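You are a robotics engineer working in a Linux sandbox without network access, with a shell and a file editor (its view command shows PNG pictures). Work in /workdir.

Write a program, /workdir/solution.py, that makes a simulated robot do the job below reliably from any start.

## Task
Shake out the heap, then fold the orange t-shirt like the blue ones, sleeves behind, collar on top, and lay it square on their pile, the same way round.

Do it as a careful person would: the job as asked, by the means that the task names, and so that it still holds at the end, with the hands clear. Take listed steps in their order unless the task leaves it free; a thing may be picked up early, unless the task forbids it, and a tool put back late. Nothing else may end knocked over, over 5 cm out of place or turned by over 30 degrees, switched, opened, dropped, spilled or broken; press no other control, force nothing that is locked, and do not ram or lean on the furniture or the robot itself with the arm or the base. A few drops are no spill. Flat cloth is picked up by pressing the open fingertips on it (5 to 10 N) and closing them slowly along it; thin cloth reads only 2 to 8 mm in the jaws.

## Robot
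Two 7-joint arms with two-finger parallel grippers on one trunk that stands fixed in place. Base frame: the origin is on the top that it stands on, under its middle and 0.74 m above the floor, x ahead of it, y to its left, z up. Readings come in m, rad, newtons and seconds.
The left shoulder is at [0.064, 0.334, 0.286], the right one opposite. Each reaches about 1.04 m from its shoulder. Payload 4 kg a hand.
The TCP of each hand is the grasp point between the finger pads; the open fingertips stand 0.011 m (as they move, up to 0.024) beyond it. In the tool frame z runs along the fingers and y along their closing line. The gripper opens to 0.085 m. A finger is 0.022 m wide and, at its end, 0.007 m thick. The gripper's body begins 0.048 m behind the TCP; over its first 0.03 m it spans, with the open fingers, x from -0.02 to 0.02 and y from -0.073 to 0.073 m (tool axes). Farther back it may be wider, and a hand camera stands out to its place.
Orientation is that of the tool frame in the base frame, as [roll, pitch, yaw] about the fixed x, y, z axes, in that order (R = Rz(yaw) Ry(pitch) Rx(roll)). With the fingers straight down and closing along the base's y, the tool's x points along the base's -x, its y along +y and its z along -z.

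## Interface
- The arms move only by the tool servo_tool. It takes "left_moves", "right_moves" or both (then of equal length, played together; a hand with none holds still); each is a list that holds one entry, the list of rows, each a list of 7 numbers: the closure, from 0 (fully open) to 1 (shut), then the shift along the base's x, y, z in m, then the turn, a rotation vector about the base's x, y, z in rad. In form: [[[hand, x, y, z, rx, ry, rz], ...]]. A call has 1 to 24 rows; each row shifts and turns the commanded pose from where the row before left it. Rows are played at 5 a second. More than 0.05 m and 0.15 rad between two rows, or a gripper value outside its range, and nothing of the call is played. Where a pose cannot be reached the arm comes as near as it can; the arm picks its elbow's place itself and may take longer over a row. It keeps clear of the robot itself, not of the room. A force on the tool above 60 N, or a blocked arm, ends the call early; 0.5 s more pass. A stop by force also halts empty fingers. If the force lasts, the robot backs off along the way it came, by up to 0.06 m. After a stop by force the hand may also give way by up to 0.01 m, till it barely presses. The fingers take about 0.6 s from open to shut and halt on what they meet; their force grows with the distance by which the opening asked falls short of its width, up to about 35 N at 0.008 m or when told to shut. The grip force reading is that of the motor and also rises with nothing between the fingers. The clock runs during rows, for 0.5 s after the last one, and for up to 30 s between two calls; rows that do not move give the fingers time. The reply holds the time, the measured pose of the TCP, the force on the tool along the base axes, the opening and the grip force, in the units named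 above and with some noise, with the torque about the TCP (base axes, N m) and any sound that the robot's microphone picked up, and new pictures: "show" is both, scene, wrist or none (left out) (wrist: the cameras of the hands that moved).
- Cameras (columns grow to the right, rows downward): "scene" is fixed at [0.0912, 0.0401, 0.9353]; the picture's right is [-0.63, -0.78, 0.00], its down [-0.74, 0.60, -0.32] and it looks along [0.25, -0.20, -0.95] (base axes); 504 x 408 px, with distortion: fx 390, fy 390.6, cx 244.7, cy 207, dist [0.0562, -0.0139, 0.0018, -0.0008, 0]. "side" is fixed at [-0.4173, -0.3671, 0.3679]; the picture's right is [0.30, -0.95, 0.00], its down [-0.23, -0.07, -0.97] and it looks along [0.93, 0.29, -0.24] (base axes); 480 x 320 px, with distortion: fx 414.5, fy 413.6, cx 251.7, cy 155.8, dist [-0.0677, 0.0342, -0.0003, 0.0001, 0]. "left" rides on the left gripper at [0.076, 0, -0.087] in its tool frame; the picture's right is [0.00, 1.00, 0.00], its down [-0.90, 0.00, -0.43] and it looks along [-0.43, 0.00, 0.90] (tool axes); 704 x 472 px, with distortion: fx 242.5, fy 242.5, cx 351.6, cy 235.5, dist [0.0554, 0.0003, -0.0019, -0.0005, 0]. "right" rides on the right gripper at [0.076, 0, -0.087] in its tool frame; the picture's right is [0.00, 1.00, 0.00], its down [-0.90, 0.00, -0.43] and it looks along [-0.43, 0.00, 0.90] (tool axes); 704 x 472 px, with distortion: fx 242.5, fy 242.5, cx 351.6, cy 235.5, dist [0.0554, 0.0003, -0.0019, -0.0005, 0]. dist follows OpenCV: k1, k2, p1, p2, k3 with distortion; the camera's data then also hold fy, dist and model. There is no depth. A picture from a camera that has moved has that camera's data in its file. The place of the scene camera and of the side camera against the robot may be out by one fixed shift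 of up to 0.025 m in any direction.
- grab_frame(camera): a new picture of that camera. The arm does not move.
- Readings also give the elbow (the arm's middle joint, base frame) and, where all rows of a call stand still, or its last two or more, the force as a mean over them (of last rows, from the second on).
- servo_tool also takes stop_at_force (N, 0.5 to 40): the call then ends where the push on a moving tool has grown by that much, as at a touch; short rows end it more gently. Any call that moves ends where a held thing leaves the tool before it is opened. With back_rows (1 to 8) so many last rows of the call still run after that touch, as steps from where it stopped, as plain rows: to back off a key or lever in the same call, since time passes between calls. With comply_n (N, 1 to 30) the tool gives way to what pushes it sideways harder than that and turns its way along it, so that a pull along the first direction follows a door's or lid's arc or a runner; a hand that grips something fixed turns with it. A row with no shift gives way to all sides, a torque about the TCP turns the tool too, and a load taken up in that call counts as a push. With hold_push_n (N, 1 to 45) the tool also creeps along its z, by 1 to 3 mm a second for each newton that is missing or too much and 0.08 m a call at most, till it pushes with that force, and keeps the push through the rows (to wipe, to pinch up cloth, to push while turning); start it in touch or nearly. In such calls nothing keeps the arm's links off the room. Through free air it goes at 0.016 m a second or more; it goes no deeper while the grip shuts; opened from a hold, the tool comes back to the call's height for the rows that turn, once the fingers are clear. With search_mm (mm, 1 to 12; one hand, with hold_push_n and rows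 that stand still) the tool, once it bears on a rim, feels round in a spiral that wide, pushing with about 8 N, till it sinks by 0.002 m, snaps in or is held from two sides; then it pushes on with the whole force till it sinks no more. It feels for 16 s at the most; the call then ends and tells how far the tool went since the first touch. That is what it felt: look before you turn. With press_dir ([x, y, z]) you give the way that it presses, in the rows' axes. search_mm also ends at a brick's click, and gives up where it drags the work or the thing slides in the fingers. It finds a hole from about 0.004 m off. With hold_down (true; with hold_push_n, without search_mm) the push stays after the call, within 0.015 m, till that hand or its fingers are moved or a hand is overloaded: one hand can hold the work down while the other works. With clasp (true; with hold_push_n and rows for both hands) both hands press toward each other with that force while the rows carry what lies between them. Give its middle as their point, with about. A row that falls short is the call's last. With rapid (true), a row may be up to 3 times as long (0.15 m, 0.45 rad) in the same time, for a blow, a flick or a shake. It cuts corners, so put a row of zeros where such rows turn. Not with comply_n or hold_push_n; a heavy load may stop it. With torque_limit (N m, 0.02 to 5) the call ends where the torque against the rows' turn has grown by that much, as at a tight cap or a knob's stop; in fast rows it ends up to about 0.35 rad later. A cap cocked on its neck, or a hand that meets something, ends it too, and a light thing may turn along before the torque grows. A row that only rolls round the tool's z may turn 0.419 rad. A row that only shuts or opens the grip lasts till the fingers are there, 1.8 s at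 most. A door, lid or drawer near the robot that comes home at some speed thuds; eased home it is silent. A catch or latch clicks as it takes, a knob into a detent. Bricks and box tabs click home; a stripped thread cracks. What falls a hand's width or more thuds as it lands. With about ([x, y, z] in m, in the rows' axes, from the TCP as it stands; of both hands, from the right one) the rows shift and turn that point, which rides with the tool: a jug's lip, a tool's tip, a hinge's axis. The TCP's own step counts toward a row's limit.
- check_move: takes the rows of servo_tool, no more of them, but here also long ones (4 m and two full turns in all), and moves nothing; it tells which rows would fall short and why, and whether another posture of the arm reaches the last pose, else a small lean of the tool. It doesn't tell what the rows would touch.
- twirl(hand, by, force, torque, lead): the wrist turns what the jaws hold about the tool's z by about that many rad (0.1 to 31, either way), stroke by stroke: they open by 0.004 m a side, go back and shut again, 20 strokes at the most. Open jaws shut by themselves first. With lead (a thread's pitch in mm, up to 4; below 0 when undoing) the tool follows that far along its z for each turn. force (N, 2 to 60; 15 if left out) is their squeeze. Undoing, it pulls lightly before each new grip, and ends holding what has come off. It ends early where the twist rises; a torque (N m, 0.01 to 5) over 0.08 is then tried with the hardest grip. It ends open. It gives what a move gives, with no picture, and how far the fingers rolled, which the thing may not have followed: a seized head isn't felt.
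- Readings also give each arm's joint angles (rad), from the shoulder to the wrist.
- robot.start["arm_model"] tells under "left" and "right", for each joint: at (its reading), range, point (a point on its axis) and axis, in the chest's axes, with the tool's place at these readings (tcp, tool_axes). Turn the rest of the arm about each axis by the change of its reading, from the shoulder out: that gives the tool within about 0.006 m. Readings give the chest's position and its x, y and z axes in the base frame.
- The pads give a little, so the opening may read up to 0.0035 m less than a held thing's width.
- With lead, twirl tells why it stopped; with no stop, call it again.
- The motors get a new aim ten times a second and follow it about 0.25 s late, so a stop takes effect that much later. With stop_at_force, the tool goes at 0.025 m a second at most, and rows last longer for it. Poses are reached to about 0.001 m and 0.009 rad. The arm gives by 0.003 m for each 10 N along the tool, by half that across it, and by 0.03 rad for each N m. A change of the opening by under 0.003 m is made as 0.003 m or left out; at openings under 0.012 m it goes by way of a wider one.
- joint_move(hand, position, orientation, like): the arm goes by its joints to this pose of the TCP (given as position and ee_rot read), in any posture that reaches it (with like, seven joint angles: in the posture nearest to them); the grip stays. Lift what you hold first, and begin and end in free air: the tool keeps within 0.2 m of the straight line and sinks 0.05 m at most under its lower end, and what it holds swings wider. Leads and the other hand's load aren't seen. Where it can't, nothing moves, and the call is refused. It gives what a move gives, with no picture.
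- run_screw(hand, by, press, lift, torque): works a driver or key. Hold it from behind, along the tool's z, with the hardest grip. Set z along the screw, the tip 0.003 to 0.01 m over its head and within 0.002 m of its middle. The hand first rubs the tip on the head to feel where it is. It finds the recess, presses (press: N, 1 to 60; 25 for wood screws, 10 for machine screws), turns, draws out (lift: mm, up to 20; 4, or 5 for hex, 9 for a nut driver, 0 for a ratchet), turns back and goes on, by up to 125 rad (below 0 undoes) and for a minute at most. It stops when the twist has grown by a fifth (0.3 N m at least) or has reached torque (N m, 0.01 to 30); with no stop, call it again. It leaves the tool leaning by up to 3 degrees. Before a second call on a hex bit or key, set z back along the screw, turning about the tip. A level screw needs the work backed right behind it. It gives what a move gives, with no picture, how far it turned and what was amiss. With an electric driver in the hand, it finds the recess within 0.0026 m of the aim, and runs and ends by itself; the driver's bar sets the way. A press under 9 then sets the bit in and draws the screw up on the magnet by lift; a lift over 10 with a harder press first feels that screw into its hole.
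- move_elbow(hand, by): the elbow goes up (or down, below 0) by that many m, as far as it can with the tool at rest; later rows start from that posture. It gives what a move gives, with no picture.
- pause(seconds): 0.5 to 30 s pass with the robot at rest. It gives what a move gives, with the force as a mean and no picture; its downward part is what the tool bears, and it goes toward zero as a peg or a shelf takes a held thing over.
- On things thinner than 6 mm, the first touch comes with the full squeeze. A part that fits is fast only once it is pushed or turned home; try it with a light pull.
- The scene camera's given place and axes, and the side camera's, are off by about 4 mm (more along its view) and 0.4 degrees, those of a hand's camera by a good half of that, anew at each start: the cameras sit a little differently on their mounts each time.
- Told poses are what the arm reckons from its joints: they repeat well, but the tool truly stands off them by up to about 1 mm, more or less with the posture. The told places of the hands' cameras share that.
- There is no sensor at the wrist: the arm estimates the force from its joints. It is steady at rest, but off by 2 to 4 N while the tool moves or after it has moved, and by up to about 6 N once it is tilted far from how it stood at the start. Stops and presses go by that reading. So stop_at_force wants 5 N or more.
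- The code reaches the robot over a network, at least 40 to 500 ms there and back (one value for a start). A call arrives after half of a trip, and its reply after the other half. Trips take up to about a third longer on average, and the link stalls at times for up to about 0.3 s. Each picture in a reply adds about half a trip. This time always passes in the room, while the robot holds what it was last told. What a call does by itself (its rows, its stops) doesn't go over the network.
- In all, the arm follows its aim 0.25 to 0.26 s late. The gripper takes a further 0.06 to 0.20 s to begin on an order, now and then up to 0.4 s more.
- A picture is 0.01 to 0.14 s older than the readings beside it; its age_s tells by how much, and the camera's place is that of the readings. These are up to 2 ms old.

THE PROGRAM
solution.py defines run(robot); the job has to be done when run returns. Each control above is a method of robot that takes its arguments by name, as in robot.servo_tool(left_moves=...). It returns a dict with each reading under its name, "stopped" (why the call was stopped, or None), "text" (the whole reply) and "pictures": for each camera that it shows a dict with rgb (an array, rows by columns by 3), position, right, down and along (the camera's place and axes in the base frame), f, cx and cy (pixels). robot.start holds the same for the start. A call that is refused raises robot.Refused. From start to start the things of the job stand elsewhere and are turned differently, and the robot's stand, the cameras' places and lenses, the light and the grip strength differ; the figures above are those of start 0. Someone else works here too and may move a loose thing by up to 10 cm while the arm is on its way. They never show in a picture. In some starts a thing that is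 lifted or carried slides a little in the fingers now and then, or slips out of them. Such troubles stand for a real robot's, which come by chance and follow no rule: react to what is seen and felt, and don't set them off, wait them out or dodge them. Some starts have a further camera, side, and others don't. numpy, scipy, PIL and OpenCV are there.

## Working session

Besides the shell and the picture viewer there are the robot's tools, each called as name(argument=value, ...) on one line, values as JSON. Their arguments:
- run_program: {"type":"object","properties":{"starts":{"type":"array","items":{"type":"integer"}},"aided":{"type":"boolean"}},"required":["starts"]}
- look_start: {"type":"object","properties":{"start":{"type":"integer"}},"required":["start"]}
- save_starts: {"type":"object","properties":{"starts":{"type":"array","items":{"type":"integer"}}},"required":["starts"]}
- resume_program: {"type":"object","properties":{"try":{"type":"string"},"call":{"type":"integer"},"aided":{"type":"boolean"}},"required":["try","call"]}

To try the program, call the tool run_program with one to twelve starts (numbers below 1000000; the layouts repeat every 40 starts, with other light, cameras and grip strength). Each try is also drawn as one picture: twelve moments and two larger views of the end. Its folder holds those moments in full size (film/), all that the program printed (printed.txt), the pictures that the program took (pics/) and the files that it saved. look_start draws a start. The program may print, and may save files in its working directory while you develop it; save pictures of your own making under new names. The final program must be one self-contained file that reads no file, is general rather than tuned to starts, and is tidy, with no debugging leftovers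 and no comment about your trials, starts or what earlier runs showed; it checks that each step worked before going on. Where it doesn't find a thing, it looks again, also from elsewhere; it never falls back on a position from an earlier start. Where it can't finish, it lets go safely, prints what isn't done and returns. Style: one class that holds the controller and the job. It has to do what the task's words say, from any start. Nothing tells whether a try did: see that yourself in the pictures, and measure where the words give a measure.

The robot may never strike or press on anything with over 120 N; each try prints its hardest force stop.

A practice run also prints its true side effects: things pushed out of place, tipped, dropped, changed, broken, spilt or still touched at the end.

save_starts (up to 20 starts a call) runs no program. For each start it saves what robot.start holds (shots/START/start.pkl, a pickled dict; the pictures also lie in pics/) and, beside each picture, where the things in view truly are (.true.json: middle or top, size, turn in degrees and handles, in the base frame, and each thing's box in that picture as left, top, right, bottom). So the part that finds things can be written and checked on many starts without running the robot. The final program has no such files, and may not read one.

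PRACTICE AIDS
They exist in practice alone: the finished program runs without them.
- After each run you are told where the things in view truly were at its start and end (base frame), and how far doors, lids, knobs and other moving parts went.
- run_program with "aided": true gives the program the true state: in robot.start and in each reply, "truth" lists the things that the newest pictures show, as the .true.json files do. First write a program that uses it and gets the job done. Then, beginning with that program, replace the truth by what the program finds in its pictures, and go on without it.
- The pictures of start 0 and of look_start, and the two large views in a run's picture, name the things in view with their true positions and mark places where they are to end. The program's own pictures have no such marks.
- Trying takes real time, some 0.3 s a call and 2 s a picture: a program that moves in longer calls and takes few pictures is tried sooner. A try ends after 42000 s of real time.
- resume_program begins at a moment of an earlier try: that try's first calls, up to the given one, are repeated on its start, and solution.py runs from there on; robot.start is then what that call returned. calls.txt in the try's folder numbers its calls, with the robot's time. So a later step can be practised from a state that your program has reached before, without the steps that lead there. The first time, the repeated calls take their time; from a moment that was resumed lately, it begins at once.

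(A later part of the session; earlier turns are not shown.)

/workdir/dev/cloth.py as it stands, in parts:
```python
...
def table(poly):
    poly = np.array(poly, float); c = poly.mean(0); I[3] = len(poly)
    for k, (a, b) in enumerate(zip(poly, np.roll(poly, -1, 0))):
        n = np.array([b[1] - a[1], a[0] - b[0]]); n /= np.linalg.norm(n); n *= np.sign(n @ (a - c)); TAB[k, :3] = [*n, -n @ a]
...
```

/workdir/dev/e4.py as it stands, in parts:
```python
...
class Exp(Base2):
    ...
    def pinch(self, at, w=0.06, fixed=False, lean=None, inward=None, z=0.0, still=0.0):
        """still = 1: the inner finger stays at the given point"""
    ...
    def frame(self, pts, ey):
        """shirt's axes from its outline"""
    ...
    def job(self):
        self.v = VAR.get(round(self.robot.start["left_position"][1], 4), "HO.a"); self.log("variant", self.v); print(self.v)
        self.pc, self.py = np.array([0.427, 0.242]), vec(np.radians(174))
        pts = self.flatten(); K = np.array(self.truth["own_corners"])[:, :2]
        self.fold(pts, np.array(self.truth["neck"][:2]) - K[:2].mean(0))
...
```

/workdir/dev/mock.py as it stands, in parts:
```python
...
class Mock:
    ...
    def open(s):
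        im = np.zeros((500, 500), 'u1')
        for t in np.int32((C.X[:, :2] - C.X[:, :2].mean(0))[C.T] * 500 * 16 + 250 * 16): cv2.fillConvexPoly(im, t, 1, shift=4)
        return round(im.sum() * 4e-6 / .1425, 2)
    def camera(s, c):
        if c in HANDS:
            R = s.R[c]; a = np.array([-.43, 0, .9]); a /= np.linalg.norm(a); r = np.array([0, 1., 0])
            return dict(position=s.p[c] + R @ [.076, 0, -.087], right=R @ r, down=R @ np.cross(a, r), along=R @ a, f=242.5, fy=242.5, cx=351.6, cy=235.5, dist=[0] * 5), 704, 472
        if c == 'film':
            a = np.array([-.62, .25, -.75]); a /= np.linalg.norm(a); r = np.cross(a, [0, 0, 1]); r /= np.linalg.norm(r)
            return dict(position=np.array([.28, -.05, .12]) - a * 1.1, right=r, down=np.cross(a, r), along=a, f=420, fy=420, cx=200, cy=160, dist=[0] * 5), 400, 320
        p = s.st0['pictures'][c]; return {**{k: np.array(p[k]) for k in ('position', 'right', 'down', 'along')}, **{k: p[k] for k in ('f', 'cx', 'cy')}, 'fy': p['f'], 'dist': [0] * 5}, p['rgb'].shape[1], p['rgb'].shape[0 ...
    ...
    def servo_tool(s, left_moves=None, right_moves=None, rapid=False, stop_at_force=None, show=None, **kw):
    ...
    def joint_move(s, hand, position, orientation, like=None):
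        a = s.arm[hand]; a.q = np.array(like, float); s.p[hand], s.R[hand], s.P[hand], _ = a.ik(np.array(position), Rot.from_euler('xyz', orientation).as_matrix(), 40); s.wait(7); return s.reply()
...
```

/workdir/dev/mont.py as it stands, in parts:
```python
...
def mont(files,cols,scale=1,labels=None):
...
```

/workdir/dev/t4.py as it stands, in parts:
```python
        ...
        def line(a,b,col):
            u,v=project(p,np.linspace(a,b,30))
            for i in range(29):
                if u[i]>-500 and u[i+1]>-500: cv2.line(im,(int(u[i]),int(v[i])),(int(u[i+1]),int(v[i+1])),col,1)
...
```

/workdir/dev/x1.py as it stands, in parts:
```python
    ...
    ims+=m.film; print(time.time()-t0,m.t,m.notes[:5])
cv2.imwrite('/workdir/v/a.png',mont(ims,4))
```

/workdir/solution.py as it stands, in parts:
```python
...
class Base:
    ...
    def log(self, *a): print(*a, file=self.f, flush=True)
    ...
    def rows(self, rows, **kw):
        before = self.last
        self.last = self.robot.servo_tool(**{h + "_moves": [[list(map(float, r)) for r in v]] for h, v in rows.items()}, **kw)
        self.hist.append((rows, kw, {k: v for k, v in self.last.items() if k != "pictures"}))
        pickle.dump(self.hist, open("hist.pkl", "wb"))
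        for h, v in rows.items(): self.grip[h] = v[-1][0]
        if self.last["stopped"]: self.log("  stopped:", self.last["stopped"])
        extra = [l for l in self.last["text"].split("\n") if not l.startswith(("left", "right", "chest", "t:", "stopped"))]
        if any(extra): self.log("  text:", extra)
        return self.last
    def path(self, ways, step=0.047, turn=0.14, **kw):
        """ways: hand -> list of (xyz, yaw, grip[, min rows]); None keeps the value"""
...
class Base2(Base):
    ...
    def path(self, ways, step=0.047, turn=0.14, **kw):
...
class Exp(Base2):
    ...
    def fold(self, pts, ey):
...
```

```bash
mkdir -p /workdir/dev/p; cd /workdir/dev/p; cat > 1_head.py <<'E'
"""Shake out a heaped t-shirt, fold it like the ones on the pile and lay it on them.

The heap is drawn out by its ends, then laid down by the sleeves and by the hem till
it lies flat and face down. Its sides are folded in and its hem is folded up to the
shoulders. Taken by the fold, it is turned over as it is laid on the pile.
"""
import itertools
from collections import namedtuple

import cv2
import numpy as np
from numpy.linalg import norm
from scipy import ndimage
from scipy.spatial.distance import cdist
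from scipy.spatial.transform import Rotation

# The arms. Lengths are in m and angles in rad, in the base frame.
HANDS = ("left", "right")
OTHER = {"left": "right", "right": "left"}
SIDE = {"left": 1, "right": -1}
SHOULDER = {hand: np.array([0.06, 0.33 * SIDE[hand], 0.2857]) for hand in HANDS}
UPPER_ARM, FOREARM, HAND = 0.4208, 0.3143, 0.3095
OPEN = 0.085
HELD = 0.0012
YAW_RANGE = 2.65

# A pose is the TCP's place, the heading of the hand camera's side, the tilt of the
# wrist from the vertical as a vector along the table, and the opening of the jaws.
XY, XYZ, Z, YAW, LEAN, GAP = slice(0, 2), slice(0, 3), 2, 3, slice(4, 6), 6
LEANS = np.array([lean for lean in itertools.product(np.arange(-7, 8) * 0.13, repeat=2)
                  if norm(lean) < 0.95])

# Balls that cover a hand: towards its camera, across the jaws, towards the wrist, radius.
HAND_BALLS = np.array([
    (0, 0, 0, 0.018), (0, 0.03, 0.05, 0.026), (0, -0.03, 0.05, 0.026), (0, 0, 0.09, 0.042),
    (0, 0, 0.14, 0.042), (0, 0, 0.2, 0.04), (0, 0, 0.255, 0.043), (0, 0, 0.31, 0.058),
    (0.078, 0, 0.095, 0.025), (0.055, 0.022, 0.165, 0.028), (0.055, -0.022, 0.165, 0.028)])
ARM_RADII = np.r_[HAND_BALLS[:, 3], 0.046, 0.05, 0.056, 0.08, 0.058, 0.054, 0.05, 0.05]
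IN_HAND, IN_UPPER_ARM = slice(0, len(HAND_BALLS)), slice(-3, None)

# Balls that cover the camera post and the foot of each arm: x, y, z, radius.
POST = np.array([(0, 0, 0.02, 0.046)]
                + [(x, 0, 0.09, 0.025) for x in np.arange(-0.09, 0.07, 0.0375)]
                + [(-0.28 * (z - 0.1), 0, z, 0.024) for z in np.arange(0.14, 0.85, 0.05)])
FEET = np.array([(*SHOULDER[hand][XY], z, radius) for hand in HANDS
                 for z, radius in ((0.04, 0.05), (0.11, 0.05), (0.18, 0.05), (0.2857, 0.065))])
STAND = np.r_[POST, FEET]
UPRIGHTS = np.array([(0, 0), SHOULDER["left"][XY], SHOULDER["right"][XY]])

# The shirt lying flat, x across it and y from the hem to the collar.
HALF_WIDTH, LENGTH, STAR = 0.157, 0.42, (0.0, 0.265)
HALF_OUTLINE = [(HALF_WIDTH, 0), (HALF_WIDTH, 0.255), (0.19, 0.248), (0.225, 0.335),
                (0.125, 0.385), (0.048, LENGTH), (0.02, 0.405)]
OUTLINE = np.array(HALF_OUTLINE + [(-x, y) for x, y in HALF_OUTLINE[::-1]])
CORNERS = np.array([(-HALF_WIDTH, 0), (HALF_WIDTH, 0)])
CUFFS = np.array([(-0.215, 0.315), (0.215, 0.315)])
FOLD_LINE = 0.093
PILE_HEIGHT = 0.042

# Pictures are redrawn as seen from above, on this grid.
CELL = 0.002
GRID = np.stack(np.meshgrid(np.arange(-0.2, 0.8, CELL), np.arange(-0.7, 0.7, CELL),
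                            indexing="ij"), -1)

# A place to pinch. The jaws are to close along the heading `across`, give or take
# `play`. With `sweep` the finger on that side moves and the other one stays at `point`.
Spot = namedtuple("Spot", "point across play gap sweep")
View = namedtuple("View", "rgb seen table orange blue white")
Cloth = namedtuple("Cloth", "mask points outline star view")
Pile = namedtuple("Pile", "centre collar size")
Shape = namedtuple("Shape", "match flap collar corners cuffs")
Lay = namedtuple("Lay", "end drag")


class Setback(Exception):
    """A step did not have the effect that the next one needs."""


def wrap(angle):
    return (angle + np.pi) % (2 * np.pi) - np.pi


def unit(vector):
    return vector / np.maximum(norm(vector, axis=-1, keepdims=True), 1e-9)


def heading(vector):
    return np.arctan2(vector[..., 1], vector[..., 0])


def towards(angle):
    return np.stack([np.cos(angle), np.sin(angle)], -1)


def left_of(vector):
    return np.stack([-vector[..., 1], vector[..., 0]], -1)


def place(origin, ahead, points):
    """Base coordinates of points given as (to the right, ahead) from an origin."""
    points = np.asarray(points, float)
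    return origin + points[..., 1:] * ahead - points[..., :1] * left_of(ahead)


def local(origin, ahead, points):
    """The inverse of place."""
    offset = points - origin
    return np.stack([-(offset * left_of(ahead)).sum(-1), (offset * ahead).sum(-1)], -1)


def excess(amount, scale):
    """A penalty for the part of an amount that lies above zero."""
    return (np.maximum(amount, 0) / scale) ** 2


def lookup(image, points):
    """The values of an image on the grid at places on the table."""
    index = np.rint((points - GRID[0, 0]) / CELL).astype(int)
    index = np.clip(index, 0, np.array(GRID.shape[:2]) - 1)
    return image[index[..., 0], index[..., 1]]


def disc(radius):
    return cv2.getStructuringElement(cv2.MORPH_ELLIPSE, (2 * round(radius / CELL) + 1,) * 2)


def grown(mask, radius):
    return cv2.dilate(mask.astype(np.uint8), disc(radius)) > 0


def despeckled(mask, radius):
    return cv2.morphologyEx(mask.astype(np.uint8), cv2.MORPH_OPEN, disc(radius)) > 0


def largest(mask):
    labels, count = ndimage.label(mask)
    return labels == 1 + np.argmax(np.bincount(labels.ravel())[1:]) if count else mask


def hull(mask):
    filled = np.zeros(mask.shape, np.uint8)
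    if mask.any():
        cv2.fillConvexPoly(filled, cv2.convexHull(cv2.findNonZero(mask.astype(np.uint8))), 1)
    return filled > 0


def area(mask):
    return np.count_nonzero(mask) * CELL ** 2


def pose(xy, z, yaw=0.0, lean=(0, 0), gap=OPEN):
    return np.r_[xy, z, yaw, lean, gap]


def moved(start, xy=None, z=None, yaw=None, lean=None, gap=None):
    """A copy of a pose, or of many, with some parts replaced."""
    result = np.array(start, float)
    for part, value in ((XY, xy), (Z, z), (YAW, yaw), (LEAN, lean), (GAP, gap)):
        if value is not None:
            result[..., part] = value
    return result


def rotation(poses):
    yaw, lean = poses[..., YAW, None], poses[..., LEAN]
    tilt = Rotation.from_rotvec(np.concatenate([left_of(lean), 0 * yaw], -1))
    return tilt * Rotation.from_rotvec(yaw * [0, 0, 1]) * Rotation.from_rotvec([np.pi, 0, 0])


def fingertip(gap):
    """How far the fingertips stand beyond the TCP at an opening."""
    return np.sqrt(0.057 ** 2 - (gap / 2 - 0.006) ** 2) - 0.0327

E
cat > 2_motion.py <<'E'

class ShirtFolder:
    """Drives both arms through the job."""

    def __init__(self, robot):
        self.robot = robot
        self.reading = robot.start
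        self.at = {hand: self.measured(hand) for hand in HANDS}
        self.random = np.random.default_rng(0)
        self.tint = {}
        self.edge_distance = None
        self.pile = None
        self.shapes = self.folded_shapes()
        self.ease = {hand: self.ease_map(hand) for hand in HANDS}

    # The model of the arms

    @staticmethod
    def limbs(hand, poses):
        """The centres of the balls that cover an arm with its elbow up."""
        lean, yaw = poses[..., LEAN], poses[..., YAW]
        tilt = norm(lean, axis=-1, keepdims=True)
        up = np.concatenate([lean * np.sinc(tilt / np.pi), np.cos(tilt)], -1)
        out = np.stack([np.cos(yaw), np.sin(yaw), 0 * yaw], -1)
        out -= (out * up).sum(-1, keepdims=True) / (1 + up[..., 2:]) * (up + [0, 0, 1])
        axes = np.stack([out, np.cross(up, out), up], -2)
        wrist = poses[..., XYZ] + HAND * up
        reach = norm(wrist - SHOULDER[hand], axis=-1, keepdims=True)
        ray = (wrist - SHOULDER[hand]) / reach
        along = np.minimum((UPPER_ARM ** 2 - FOREARM ** 2 + reach ** 2) / (2 * reach), UPPER_ARM)
        elbow = (SHOULDER[hand] + ray * along
                 + unit([0, 0, 1] - ray * ray[..., 2:]) * np.sqrt(UPPER_ARM ** 2 - along ** 2))
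        arm = ([wrist + (elbow - wrist) * share for share in (0.25, 0.5, 0.75, 1)]
               + [elbow + (SHOULDER[hand] - elbow) * share for share in (0.2, 0.4, 0.6, 0.8)])
        return np.concatenate([poses[..., None, XYZ] + HAND_BALLS[:, :3] @ axes,
                               np.stack(arm, -2)], -2)

    def strain(self, hand, poses):
        """How near each pose brings an arm to its limits or to the robot's stand."""
        balls = self.limbs(hand, poses)
        tip, wrist, elbow = balls[:, 0], balls[:, 7], balls[:, -5]
        reach = norm(wrist - SHOULDER[hand], axis=1)
        bend = np.arccos(np.clip((unit(wrist - elbow) * unit(tip - wrist)).sum(1), -1, 1))
        twist = poses[:, YAW] - heading(wrist - SHOULDER[hand])
        gaps = (cdist(balls.reshape(-1, 3), STAND[:, :3]).reshape(len(poses), -1, len(STAND))
                - ARM_RADII[:, None] - STAND[:, 3])
        own = (norm(balls[:, :4, None] - balls[:, None, IN_UPPER_ARM], axis=-1)
               - ARM_RADII[:4, None] - ARM_RADII[IN_UPPER_ARM])
        gap = np.min([gaps[:, IN_HAND].min((1, 2)), gaps[:, :, :len(POST)].min((1, 2)),
                      own.min((1, 2)), (balls[:, 3:, 2] - ARM_RADII[3:]).min(1)], 0)
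        return (excess(0.265 - reach, 0.006) + excess(reach - 0.7, 0.008)
                + excess(bend - 1.9, 0.04) + excess(abs(twist) - YAW_RANGE, 0.1)
                + excess(0.028 - gap, 0.007))

    def crowding(self, left, right):
        """How near the arms come to each other, for each pair of their poses."""
        distances = cdist(self.limbs("left", left).reshape(-1, 3),
                          self.limbs("right", right).reshape(-1, 3))
        gaps = (distances.reshape(len(left), len(ARM_RADII), len(right), -1)
                - ARM_RADII[:, None, None] - ARM_RADII)
        return excess(0.035 - gaps.min((1, 3)), 0.008)

    def ease_map(self, hand):
        """The least strain of a hand over the table, coarsely, at three heights."""
        places = GRID[::10, ::10].reshape(-1, 2)
        outward = unit(places - SHOULDER[hand][XY])
        poses = np.zeros((len(places), 7))
        maps = []
        for z in (0.03, 0.22, 0.42):
            costs = [3 * tilt ** 2 + self.strain(hand, moved(
                poses, places, z, heading(outward) + turn, outward * tilt))
                for tilt in np.arange(-0.8, 0.7, 0.16) for turn in (-1.5, 1.5)]
            coarse = np.minimum(np.min(costs, 0), 30).reshape(GRID[::10, ::10].shape[:2])
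            maps.append(ndimage.map_coordinates(
                coarse, np.indices(GRID.shape[:2]) / 10, order=1, mode="nearest"))
        return maps

    # Moving

    def measured(self, hand):
        place_now = np.array(self.reading[hand + "_position"], float)
        turn = Rotation.from_euler("xyz", self.reading[hand + "_ee_rot"])
        up = -turn.apply([0, 0, 1])
        lean = unit(up[XY]) * np.arccos(np.clip(up[Z], -1, 1))
        yaw = heading((Rotation.from_rotvec(np.r_[-left_of(lean), 0]) * turn).apply([1, 0, 0]))
        arm = heading(place_now + HAND * up - SHOULDER[hand])
        gap = 0.0 if self.reading[hand + "_grip_width"] < 0.012 else OPEN
        return pose(place_now[XY], place_now[Z], arm + wrap(yaw - arm), lean, gap)

    def holds(self, hand):
        return self.at[hand][GAP] == 0 and self.reading[hand + "_grip_width"] > HELD

    def route(self, ways, start=None, fixed_end=False):
        """Lean the hands along their ways so that the arms reach and keep clear.

        The leans given in the ways are wishes. Returns the cost and the new ways.
        """
        start = start or self.at
        count = len(next(iter(ways.values())))
        options, costs = {}, {}
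        for hand in HANDS:
            options[hand], costs[hand] = [start[hand][None]], [np.zeros(1)]
            for index in range(count):
                wish = ways[hand][index] if hand in ways else start[hand]
                if hand not in ways or (fixed_end and index == count - 1):
                    poses = wish[None]
                else:
                    poses = moved(np.tile(wish, (len(LEANS), 1)), lean=LEANS + wish[LEAN])
                cost = self.strain(hand, poses) + 3 * ((poses - wish) ** 2).sum(1)
                best = np.argsort(cost)[:14]
                options[hand].append(poses[best])
                costs[hand].append(cost[best])
        total, links = np.zeros(1), []
        for index in range(1, count + 1):
            left, right = (8 * cdist(options[hand][index][:, LEAN],
                                     options[hand][index - 1][:, LEAN]) ** 2 for hand in HANDS)
            steps = left[:, None, :, None] + right[None, :, None, :]
            steps = steps.reshape(-1, len(total)) + total
            here = (self.crowding(options["left"][index], options["right"][index])
                    + costs["left"][index][:, None] + costs["right"][index])
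            links.append(steps.argmin(1))
            total = steps.min(1) + here.ravel()
        state, chosen = total.argmin(), {hand: [] for hand in HANDS}
        for index in range(count, 0, -1):
            for hand, pick in zip(HANDS, divmod(state, len(options["right"][index]))):
                chosen[hand].insert(0, options[hand][index][pick])
            state = links[index - 1][state]
        return total.min() / np.sqrt(count), {hand: np.array(chosen[hand]) for hand in ways}

    def play(self, ways, step=0.047, **options):
        """Move hands through lists of poses. Returns why the robot stopped, if it did."""
        turn = min(3 * step, 0.42 if options.get("rapid") else 0.14)
        full = {hand: np.vstack([self.at[hand], way]) for hand, way in ways.items()}
        changes = [np.diff(way, axis=0) for way in full.values()]
        counts = np.max([np.maximum(norm(change[:, XYZ], axis=1) / step,
                                    norm(change[:, YAW:GAP], axis=1) / turn)
                         for change in changes], 0)
        times = np.concatenate([[0]] + [index + np.linspace(0, 1, int(count) + 2)[1:]
                                        for index, count in enumerate(counts * 1.04)])
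        poses = {hand: np.stack([np.interp(times, np.arange(len(way)), column)
                                 for column in way.T], 1) for hand, way in full.items()}
        for first in range(0, len(times) - 1, 24):
            moves = {}
            for hand in ways:
                part = poses[hand][first:first + 25]
                turns = (rotation(part[1:]) * rotation(part[:-1]).inv()).as_rotvec()
                rows = np.c_[np.clip(1 - part[1:, GAP] / OPEN, 0, 1),
                             np.diff(part[:, XYZ], axis=0), turns]
                moves[hand + "_moves"] = [rows.tolist()]
                self.at[hand] = part[-1]
            self.reading = self.robot.servo_tool(**moves, **options)
            for hand in HANDS:
                self.take_stock(hand)
            if self.reading["stopped"]:
                return self.reading["stopped"]
        return None

    def take_stock(self, hand):
        """Adopt the measured pose unless the commanded one is only loaded."""
        now, aim = self.measured(hand), self.at[hand]
        loaded = aim[GAP] == 0 or aim[Z] < 0.075
        if self.reading["stopped"] or not loaded or norm(now[XYZ] - aim[XYZ]) > 0.009:
            self.at[hand] = moved(now, gap=aim[GAP])

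    def move(self, ways, **options):
        """Play ways that have to run to their end and must not lose what is held."""
        holding = [hand for hand in ways if self.holds(hand) and ways[hand][-1][GAP] == 0]
        stopped = self.play(ways, **options)
        if stopped:
            raise Setback(stopped)
        if not all(self.holds(hand) for hand in holding):
            raise Setback("the shirt slipped from the fingers")

    def travel(self, goals, fixed_end=True):
        """Bring empty hands to poses by the least strained of a few arcs."""
        plans = []
        for height, leader in itertools.product((0.17, 0.33), (None, *goals)):
            if leader and len(goals) == 1:
                continue
            ways = {}
            for hand, goal in goals.items():
                start, shoulder = self.at[hand], SHOULDER[hand][XY]
                ends = np.array([start[XY], goal[XY]]) - shoulder
                shares = np.linspace(0, 1, 7)
                if leader:
                    shares = np.clip(np.linspace(0, 1.6, 10) - 0.6 * (hand != leader), 0, 1)
                way = start + shares[:, None] * (goal - start)
                way[:, XY] = shoulder + (np.interp(shares, (0, 1), norm(ends, axis=1))[:, None]
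                                         * towards(np.interp(shares, (0, 1), heading(ends))))
                way[:, Z] = np.maximum(way[:, Z], height)
                way[:, GAP] = goal[GAP]
                ways[hand] = np.vstack([way, goal])
            cost, ways = self.route(ways, fixed_end=fixed_end)
            plans.append((cost + height + 0.5 * bool(leader), ways))
            if cost < 2:
                break
        self.move(min(plans, key=lambda plan: plan[0])[1], step=0.11, rapid=True)

    def square_elbow(self, hand):
        """Undo the drift of an elbow from its upright plane, which the model assumes."""
        if abs(self.reading[hand + "_joint angles"][2]) < 0.3:
            return
        here = self.at[hand]
        balls = self.limbs(hand, here) - SHOULDER[hand]
        arm = heading(balls[7])
        upper, fore, tool = (np.arctan2(link[XY] @ towards(arm), link[Z]) for link in
                             (balls[-5], balls[7] - balls[-5], balls[0] - balls[7]))
        like = [-SIDE[hand] * arm, upper, 0, wrap(fore - upper), 0, wrap(tool - fore),
                SIDE[hand] * (arm - here[YAW])]
        try:
            self.reading = self.robot.joint_move(
                hand=hand, position=here[XYZ].tolist(), like=[float(q) for q in like],
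                orientation=rotation(here).as_euler("xyz").tolist())
        except self.robot.Refused:
            return
        self.at[hand] = moved(self.measured(hand), gap=here[GAP])

    @staticmethod
    def parked(hand):
        return pose((0.36, 0.5 * SIDE[hand]), 0.33)

E
```

```text
(no output)
```

```bash
cd /workdir/dev/p; python3 - <<'E'
s=open('2_motion.py').read()
old=s[s.index("        changes = [np.diff(way, axis=0) for way in full.values()]"):s.index("        times = np.concatenate")]
new='''        counts = 0
        for way in full.values():
            change = np.diff(way, axis=0)
            tilt = norm(change[:, LEAN], axis=1)
            swing = np.hypot(abs(change[:, YAW]) + 0.45 * tilt, tilt)
            counts = np.maximum(counts, np.maximum(norm(change[:, XYZ], axis=1) / step, swing / turn))
'''
s=s.replace(old,new).replace("enumerate(counts * 1.04)","enumerate(counts)")
s=s.replace("        self.pile = None\n","        self.pile = None\n        self.places = {}\n        self.centre = None\n")
open('2_motion.py','w').write(s)
E
cat > 3_vision.py <<'E'
    # Seeing

    def view(self, camera, height=None):
        """Take a picture, redraw it from above and sort its colours."""
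        picture = self.robot.grab_frame(camera=camera)["pictures"][camera]
        eye = np.array(picture["position"], float)
        level = self.ground(GRID) + 0.005 if height is None else np.full(GRID.shape[:2], height)
        rays = np.dstack([GRID, level]) - eye
        x, y, depth = (rays @ np.array(picture[axis]) for axis in ("right", "down", "along"))
        x, y = x / np.maximum(depth, 0.01), y / np.maximum(depth, 0.01)
        k1, k2, p1, p2, k3 = picture.get("dist", np.zeros(5))
        r2 = np.minimum(x * x + y * y, 4)
        scale = 1 + r2 * (k1 + r2 * (k2 + r2 * k3))
        column = (x * scale + 2 * p1 * x * y + p2 * (r2 + 2 * x * x)) * picture["f"] + picture["cx"]
        row = ((y * scale + 2 * p2 * x * y + p1 * (r2 + 2 * y * y))
               * picture.get("fy", picture["f"]) + picture["cy"])
        rows, columns = picture["rgb"].shape[:2]
        seen = (r2 < 4) & (column > 2) & (column < columns - 3) & (row > 2) & (row < rows - 3)
        seen &= ~self.hidden(camera, eye, rays[::4, ::4])
        rgb = cv2.remap(picture["rgb"], column.astype(np.float32), row.astype(np.float32),
                        cv2.INTER_LINEAR)

        shade = np.log(cv2.GaussianBlur(rgb, (3, 3), 0) + 8.0)
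        colour = np.dstack([shade[..., 0] - shade[..., 1], shade[..., 2] - shade[..., 1],
                            shade[..., 1]])
        green = seen & (colour[..., 0] < -0.06) & (colour[..., 1] < 0.02) & (shade[..., 1] > 4)
        if green.sum() < 500:
            green = np.ones_like(seen)
        tint = self.tint.setdefault(camera, np.median(colour[green][:, :2], 0))
        red, blue, light = np.moveaxis(colour - [*tint, np.median(colour[green][:, 2])], -1, 0)
        warmth = red - blue
        seen &= ~grown(despeckled((light < -0.6) & (abs(warmth) < 0.3), 0.004), 0.004)
        return View(rgb, seen, table=seen & (abs(red) < 0.11) & (abs(blue) < 0.11),
                    orange=seen & (warmth > 0.42), blue=seen & (warmth < -0.2),
                    white=seen & (abs(warmth) <= 0.42) & (red > 0.08) & (light > 0.2))

    def hidden(self, camera, eye, rays):
        """The cells that the robot hides from a camera."""
        balls = [STAND]
        for hand in HANDS:
            arm = np.c_[self.limbs(hand, self.at[hand]), ARM_RADII]
            balls.append(arm[len(HAND_BALLS):] if hand == camera else arm)
        balls = np.concatenate(balls)
        offsets = balls[:, :3] - eye
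        along = unit(rays) @ offsets.T
        blocked = (along > 0) & ((offsets ** 2).sum(1) - along ** 2 < balls[:, 3] ** 2)
        return np.kron(blocked.any(-1), np.ones((4, 4), bool))

    def hold_camera_over(self, centre, points=None, height=0.55):
        """Bring a hand's camera over a place and park the other hand. Returns the hand."""
        choices = []
        for hand, turn, tilt, drop in itertools.product(
                HANDS, np.arange(-1.5, 1.6, 0.5), (0, 0.2), (0, 0.05, 0.1, 0.15)):
            yaw = heading(centre - SHOULDER[hand][XY]) + turn
            ahead = towards(yaw)
            goal = pose(centre + ahead * ((height - drop) * np.tan(0.13 - tilt) - 0.076 + 0.087 * tilt),
                        height - drop - 0.087 - 0.076 * tilt, yaw, -ahead * tilt)
            depth = 0 if points is None else np.ptp(points @ ahead)
            cost = (self.strain(hand, goal[None])[0] + 12 * drop + 3 * tilt + 8 * depth
                    + 0.3 * abs(turn) + self.tangle_with_parked(hand, goal))
            choices.append((cost, hand, goal))
        _, hand, goal = min(choices, key=lambda choice: choice[0])
        self.travel({hand: goal, OTHER[hand]: self.parked(OTHER[hand])})
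        for each in HANDS:
            self.square_elbow(each)
        self.play({hand: [self.at[hand]]})
        return hand

    def tangle_with_parked(self, hand, goal):
        poses = {hand: goal, OTHER[hand]: self.parked(OTHER[hand])}
        return self.crowding(poses["left"][None], poses["right"][None])[0, 0]

    def survey(self):
        """Find the table top, the heap and the pile."""
        for reach, spread in ((0.38, 0.28), (0.3, 0.2), (0.42, 0.4)):
            self.travel({hand: pose((reach, spread * SIDE[hand]), 0.44) for hand in HANDS})
            self.play({"left": [self.at["left"]]})
            views = [self.view(hand, 0.0) for hand in HANDS]
            self.travel({hand: self.parked(hand) for hand in HANDS})
            views.append(self.view("scene", 0.0))
            parts = [largest(despeckled(view.table, 0.012)) for view in views]
            top = hull(np.any(parts, 0) | (norm(GRID, axis=-1) < 0.06))
            self.edge_distance = CELL * (ndimage.distance_transform_edt(top)
                                         - ndimage.distance_transform_edt(~top))
            heap, pile = (max((largest(despeckled(getattr(view, colour) & top, 0.006))
                               for view in views), key=area) for colour in ("orange", "blue"))
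            if area(heap) > 0.003 and area(pile) > 0.003:
                self.centre = GRID[heap].mean(0)
                self.find_pile(GRID[pile].mean(0))
                return
        raise Setback("the heap or the pile is not to be seen")

    def find_pile(self, near):
        """Measure the pile from straight above. Its print lies at the end of the fold."""
        for _ in range(3):
            view = self.view(self.hold_camera_over(near, height=0.48), PILE_HEIGHT - 0.006)
            blue = largest(despeckled(view.blue & (self.edge_distance > 0), 0.004))
            if area(blue) < 0.003:
                continue
            centre, sides, angle = cv2.minAreaRect(GRID[blue].astype(np.float32))
            centre, offset = np.array(centre), norm(centre - near)
            near = centre
            star = largest(despeckled(view.white & hull(blue), 0.004))
            if offset < 0.04 and star.any() and 0.16 < min(sides) and max(sides) < 0.28:
                collar = towards(np.radians(angle + 90 * (sides[1] > sides[0])))
                collar *= np.sign(collar @ (centre - GRID[star].mean(0)))
                self.pile = Pile(centre, collar, np.sort(sides))
                self.places.clear()
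                return
        raise Setback("the pile could not be measured")

    def pile_distance(self, points):
        """How far points lie outside the pile; negative on it."""
        if self.pile is None:
            return np.ones(points.shape[:-1])
        beyond = abs(local(self.pile.centre, self.pile.collar, points)) - self.pile.size / 2
        return norm(np.maximum(beyond, 0), axis=-1) + np.minimum(beyond.max(-1), 0)

    def ground(self, points):
        return PILE_HEIGHT * (self.pile_distance(points) < 0)

    def shirt_mask(self, view):
        """The shirt, and its print if that shows."""
        orange = despeckled(view.orange & (self.edge_distance > -0.004), 0.002)
        labels, count = ndimage.label(despeckled(view.white & hull(largest(orange)), 0.002))
        star = np.zeros_like(orange)
        for label in range(1, count + 1):
            patch = labels == label
            rim = grown(patch, 0.008) & ~grown(patch, 0.002)
            if rim.any() and orange[rim].mean() > 0.4 and view.blue[rim].mean() < 0.08:
                star |= patch
        mask = largest(orange | (grown(star, 0.004) & hull(largest(orange))))
        return ndimage.binary_fill_holes(mask), star

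    def look(self, expected=None, height=None):
        """Find the shirt, from more than one place if a part of it is out of sight."""
        centre = self.centre if expected is None else expected.mean(0)
        merged = None
        for attempt in range(5):
            view = self.view(self.hold_camera_over(centre, expected), height)
            if merged is not None:
                fill = view.seen & ~merged.seen
                view = View(np.where(fill[..., None], view.rgb, merged.rgb),
                            *(np.where(fill, new, old) for new, old in zip(view[1:], merged[1:])))
            mask, star = self.shirt_mask(view)
            if area(mask) < 0.004:
                merged, expected = None, None
                centre = np.array([0.28, 0.2 * (attempt % 3 - 1)])
                continue
            unseen = grown(mask, 0.006) & ~view.seen & (cdist(GRID.reshape(-1, 2), UPRIGHTS)
                                                        .min(1).reshape(mask.shape) > 0.09)
            self.centre = GRID[mask].mean(0)
            if merged is not None or (area(unseen) < 2e-4 and norm(self.centre - centre) < 0.1):
                outline = GRID[mask & ~ndimage.binary_erosion(mask)]
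                return Cloth(mask, GRID[mask], outline, star, view)
            if norm(self.centre - centre) < 0.1:
                merged, centre = view, (GRID[unseen].mean(0) + self.centre) / 2
            else:
                centre = self.centre
        raise Setback("the shirt is not to be seen")

    def pile_has_moved(self, view):
        blue = largest(despeckled(view.blue & (self.edge_distance > 0), 0.006))
        return area(blue & (self.pile_distance(GRID) > 0.045)) > 0.002

    def still_there(self, cloth, hand, point):
        """Whether a hovering hand sees the shirt under it as it lay before."""
        view = self.view(hand)
        near = view.seen & cloth.view.seen & (norm(GRID - point, axis=-1) < 0.06)
        missing = near & ~grown(~cloth.mask | cloth.star, 0.014) & (view.table | view.blue)
        extra = near & ~grown(cloth.mask, 0.025) & view.orange & (self.edge_distance > 0.01)
        return area(missing | extra) < 0.0007

    # Recognising how the shirt lies

    @staticmethod
    def thumbnail(mask, spot, ahead):
        """A coarse picture of a mask around a cell, with a direction upward."""
        axes = 4 * np.array([-left_of(ahead), ahead])[:, ::-1].T
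        warp = np.c_[axes, np.array(spot)[::-1] - axes @ [39.5, 39.5]]
        flags = cv2.INTER_LINEAR | cv2.WARP_INVERSE_MAP
        return cv2.warpAffine(mask, warp, (80, 80), flags=flags).ravel()

    def folded_shapes(self):
        """The outlines of the shirt folded once, along any line, with its landmarks."""
        pictures, layouts = [], []
        for angle in np.radians(np.arange(0, 360, 5)):
            normal = towards(angle)
            extent = (OUTLINE @ normal).max()
            for flap in np.arange(0, extent - normal @ (0, LENGTH / 2), 0.015):
                origin = normal * (extent - flap)
                outline = local(origin, normal, OUTLINE)
                outline[:, 0] -= (shift := outline[:, 0].mean())
                picture = np.zeros((320, 300), np.uint8)
                for mirror in (1, -1):
                    cells = np.c_[outline[:, 1] * mirror / CELL + 300, outline[:, 0] / CELL + 160]
                    cv2.fillPoly(picture, [np.int32(cells * 16)], 1, shift=4)
                moments = cv2.moments(picture)
                spot = np.array([moments["m01"], moments["m10"]]) / moments["m00"]
                picture = cv2.blur(picture.astype(np.float32), (4, 4))
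                pictures.append(self.thumbnail(picture[::-1].copy(), (319 - spot[0], spot[1]),
                                               np.array([0.0, 1.0]))[::1])
                middle = (spot - [160, 300]) * CELL + [shift, 0]
                layouts.append((origin, normal, flap, middle))
        return np.array(pictures), layouts

    def recognise(self, cloth, drag):
        """Match the shirt, just laid down along a direction, to one folded once."""
        pictures, layouts = self.shapes
        centre = cloth.points.mean(0)
        soft = cv2.blur(cloth.mask.astype(np.float32), (4, 4))
        aheads = towards(heading(drag) + np.radians(np.arange(-20, 21, 2.5)))
        seen = np.array([self.thumbnail(soft, (centre - GRID[0, 0]) / CELL, ahead)
                         for ahead in aheads])
        common = pictures @ seen.T
        match = common / ((pictures ** 2).sum(1)[:, None] + (seen ** 2).sum(1) - common)
        if area(cloth.star) > 0.0015:
            stars = np.array([self.folded(layout, np.array(STAR)) for layout in layouts])
            found = local(centre, aheads, GRID[cloth.star].mean(0))
            match -= np.maximum(cdist(stars, found) - 0.035, 0)
        index, turn = np.unravel_index(match.argmax(), match.shape)
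        layout = layouts[index]
        origin, normal, flap, _ = layout

        def at(points):
            return place(centre, aheads[turn], self.folded(layout, points))

        def landmark(point, outward):
            twin = point - 2 * ((point - origin) @ normal) * normal
            if cv2.pointPolygonTest(OUTLINE.astype(np.float32), tuple(twin), True) > 0.028:
                return None
            return self.tip_near(cloth, at(point), unit(at(point + 0.002 * outward) - at(point)))

        corners = [landmark(point, unit(np.array([np.sign(point[0]), -1]))) for point in CORNERS]
        cuffs = [landmark(point, unit(np.array([np.sign(point[0]), 0.2]))) for point in CUFFS]
        collar = [unit(at(np.array([0, y + 0.002])) - at(np.array([0, y]))) for y in (0.06, 0.28)]
        return Shape(match[index, turn], flap, collar, corners, cuffs)

    @staticmethod
    def folded(layout, points):
        """Where points of the flat shirt come to lie, from the middle of the folded one."""
        origin, normal, _, middle = layout
        points = local(origin, normal, points)
        points[..., 1] = -abs(points[..., 1])
        return points - middle

    @staticmethod
    def tip_near(cloth, point, outward):
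        """The point of the outline that sticks out farthest near a place, if there is one."""
        near = cloth.outline[norm(cloth.outline - point, axis=1) < 0.055]
        return near[np.argmax(near @ outward)] if len(near) else None

    def fit_flat(self, cloth, collar):
        """Bend the outline of the flat shirt onto the one seen.

        Returns the middle of the hem, the direction to the collar and the share of
        the outline, sleeves aside, that is where it should be.
        """
        samples = np.concatenate([
            np.linspace(a, b, int(norm(b - a) / 0.006), endpoint=False)
            for a, b in zip(OUTLINE, np.roll(OUTLINE, -1, 0))])
        x, y = abs(samples[:, 0]), samples[:, 1]
        samples = samples[(y < 0.22) | (x < 0.115)]

        def basis(points):
            x, y = points[:, 0], points[:, 1] - LENGTH / 2
            return np.c_[np.ones_like(x), x, y, 5 * x * y, 5 * y * y]

        start = place(cloth.points.mean(0), collar, samples - (0, 0.21))
        rigid = np.linalg.lstsq(basis(samples), start, rcond=None)[0]
        terms, stiffness = rigid, np.diag([0, 0.02, 0.02, 0.05, 0.05])
        for reach in np.geomspace(0.04, 0.008, 40):
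            guess = basis(samples) @ terms
            distances = cdist(guess, cloth.outline)
            nearest, miss = cloth.outline[distances.argmin(1)], distances.min(1)
            visible = (lookup(self.edge_distance, guess) > 0.004) & lookup(cloth.view.seen, guess)
            weighted = basis(samples).T * visible / (1 + (miss / reach) ** 4)
            prior = terms * [[1], [1], [1], [0], [0]]
            terms = np.linalg.solve(weighted @ basis(samples) + stiffness,
                                    weighted @ nearest + stiffness @ prior)
        hem, waist, neck = basis(np.array([(0, 0), (0, 0.13), (0, LENGTH)])) @ terms
        ahead = unit(neck - waist)
        sizes = norm(terms[1:3], axis=1)
        share = np.mean(miss[visible] < 0.012) * (0.9 < sizes.min() and sizes.max() < 1.1)
        return neck + ahead * ((hem - neck) @ ahead), ahead, share

E
cat > /workdir/dev/build.py <<'E'
import glob,sys
src=''.join(open(f).read() for f in sorted(glob.glob('/workdir/dev/p/[0-9]_*.py')))
open('/workdir/dev/core.py','w').write(src)
if len(sys.argv)>1:
    open('/workdir/solution.py','w').write(src+(open('/workdir/dev/'+sys.argv[1]+'.py').read() if sys.argv[1]!='final' else ''))
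E
cd /workdir; python3 dev/build.py; cat > dev/v1.py <<'E'
import sys,glob,re,time; sys.path.insert(0,'/workdir/dev')
from core import *; from mont import mont; from geo import loadpic
import pickle
class R:
    def grab_frame(s,camera): return {'pictures':{camera:s.pic}}
r=R(); r.start=pickle.load(open('/workdir/shots/32/start.pkl','rb'))
t=time.time(); f=ShirtFolder(r); print('init',time.time()-t,f.shapes[0].shape)
f.at={h:f.parked(h) for h in HANDS}
def px(p): i=(p-GRID[0,0])/CELL; return (int(699-i[1]),int(499-i[0]))
out=[]
for d in sorted(glob.glob('/workdir/runs/00[58]_start*')):
    s=int(d.split('start')[1]); e={13:.51,25:.51,34:.565}.get(s%40,.612)
    f.edge_distance=np.minimum(e-GRID[...,0],.5-abs(GRID[...,1])); f.tint={}
    for m in sorted(glob.glob(d+'/m*.png')):
        if not re.search('diam|sleeves|flat',m): continue
        im=cv2.imread(m)[...,::-1]
        if im.shape[0]!=500: continue
        r.pic=dict(rgb=im.copy(),position=[.3,0,50],right=[0,-1,0],down=[-1,0,0],along=[0,0,-1],f=25000,cx=350,cy=250)
        f.hidden=lambda *a: np.zeros(GRID.shape[:2],bool)
        t=time.time(); v=f.view('right'); mask,star=f.shirt_mask(v)
        if area(mask)<.004: continue
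        c=Cloth(mask,GRID[mask],GRID[mask&~ndimage.binary_erosion(mask)],star,v)
        best=max((f.recognise(c,np.array([k,0.])) for k in ((1,-1) if 'flat' in m else (1,))),key=lambda s:s.match); sh=best
        o=im[...,::-1].copy()
        for p in c.outline: o[px(p)[::-1]]=(255,255,255)
        o[star[::-1,::-1]]=(255,0,255)
        for k,col in ((sh.corners,(0,0,255)),(sh.cuffs,(255,0,0))):
            for p in k:
                if p is not None: cv2.circle(o,px(p),5,col,2)
        tx=f"{d.split('/')[-1][2]} {s} m{sh.match:.2f} f{sh.flap:.2f}"
        if sh.flap<.07:
            O,a,share=f.fit_flat(c,sh.collar[1]); tx+=f' s{share:.2f}'
            for x in (-.093,0,.093): cv2.line(o,px(place(O,a,(x,0))),px(place(O,a,(x,.42))),(0,0,0),1)
        o=o[70:350,240:560].copy(); cv2.putText(o,tx,(3,16),0,.6,(0,255,255),2); out.append(o)
print(len(out),time.time()-t)
cv2.imwrite('/workdir/v/a.png',mont(out,9,.68))
E
python3 dev/v1.py
```

```text
init 5.625057220458984 (1179, 6400)
72 0.22774958610534668
```

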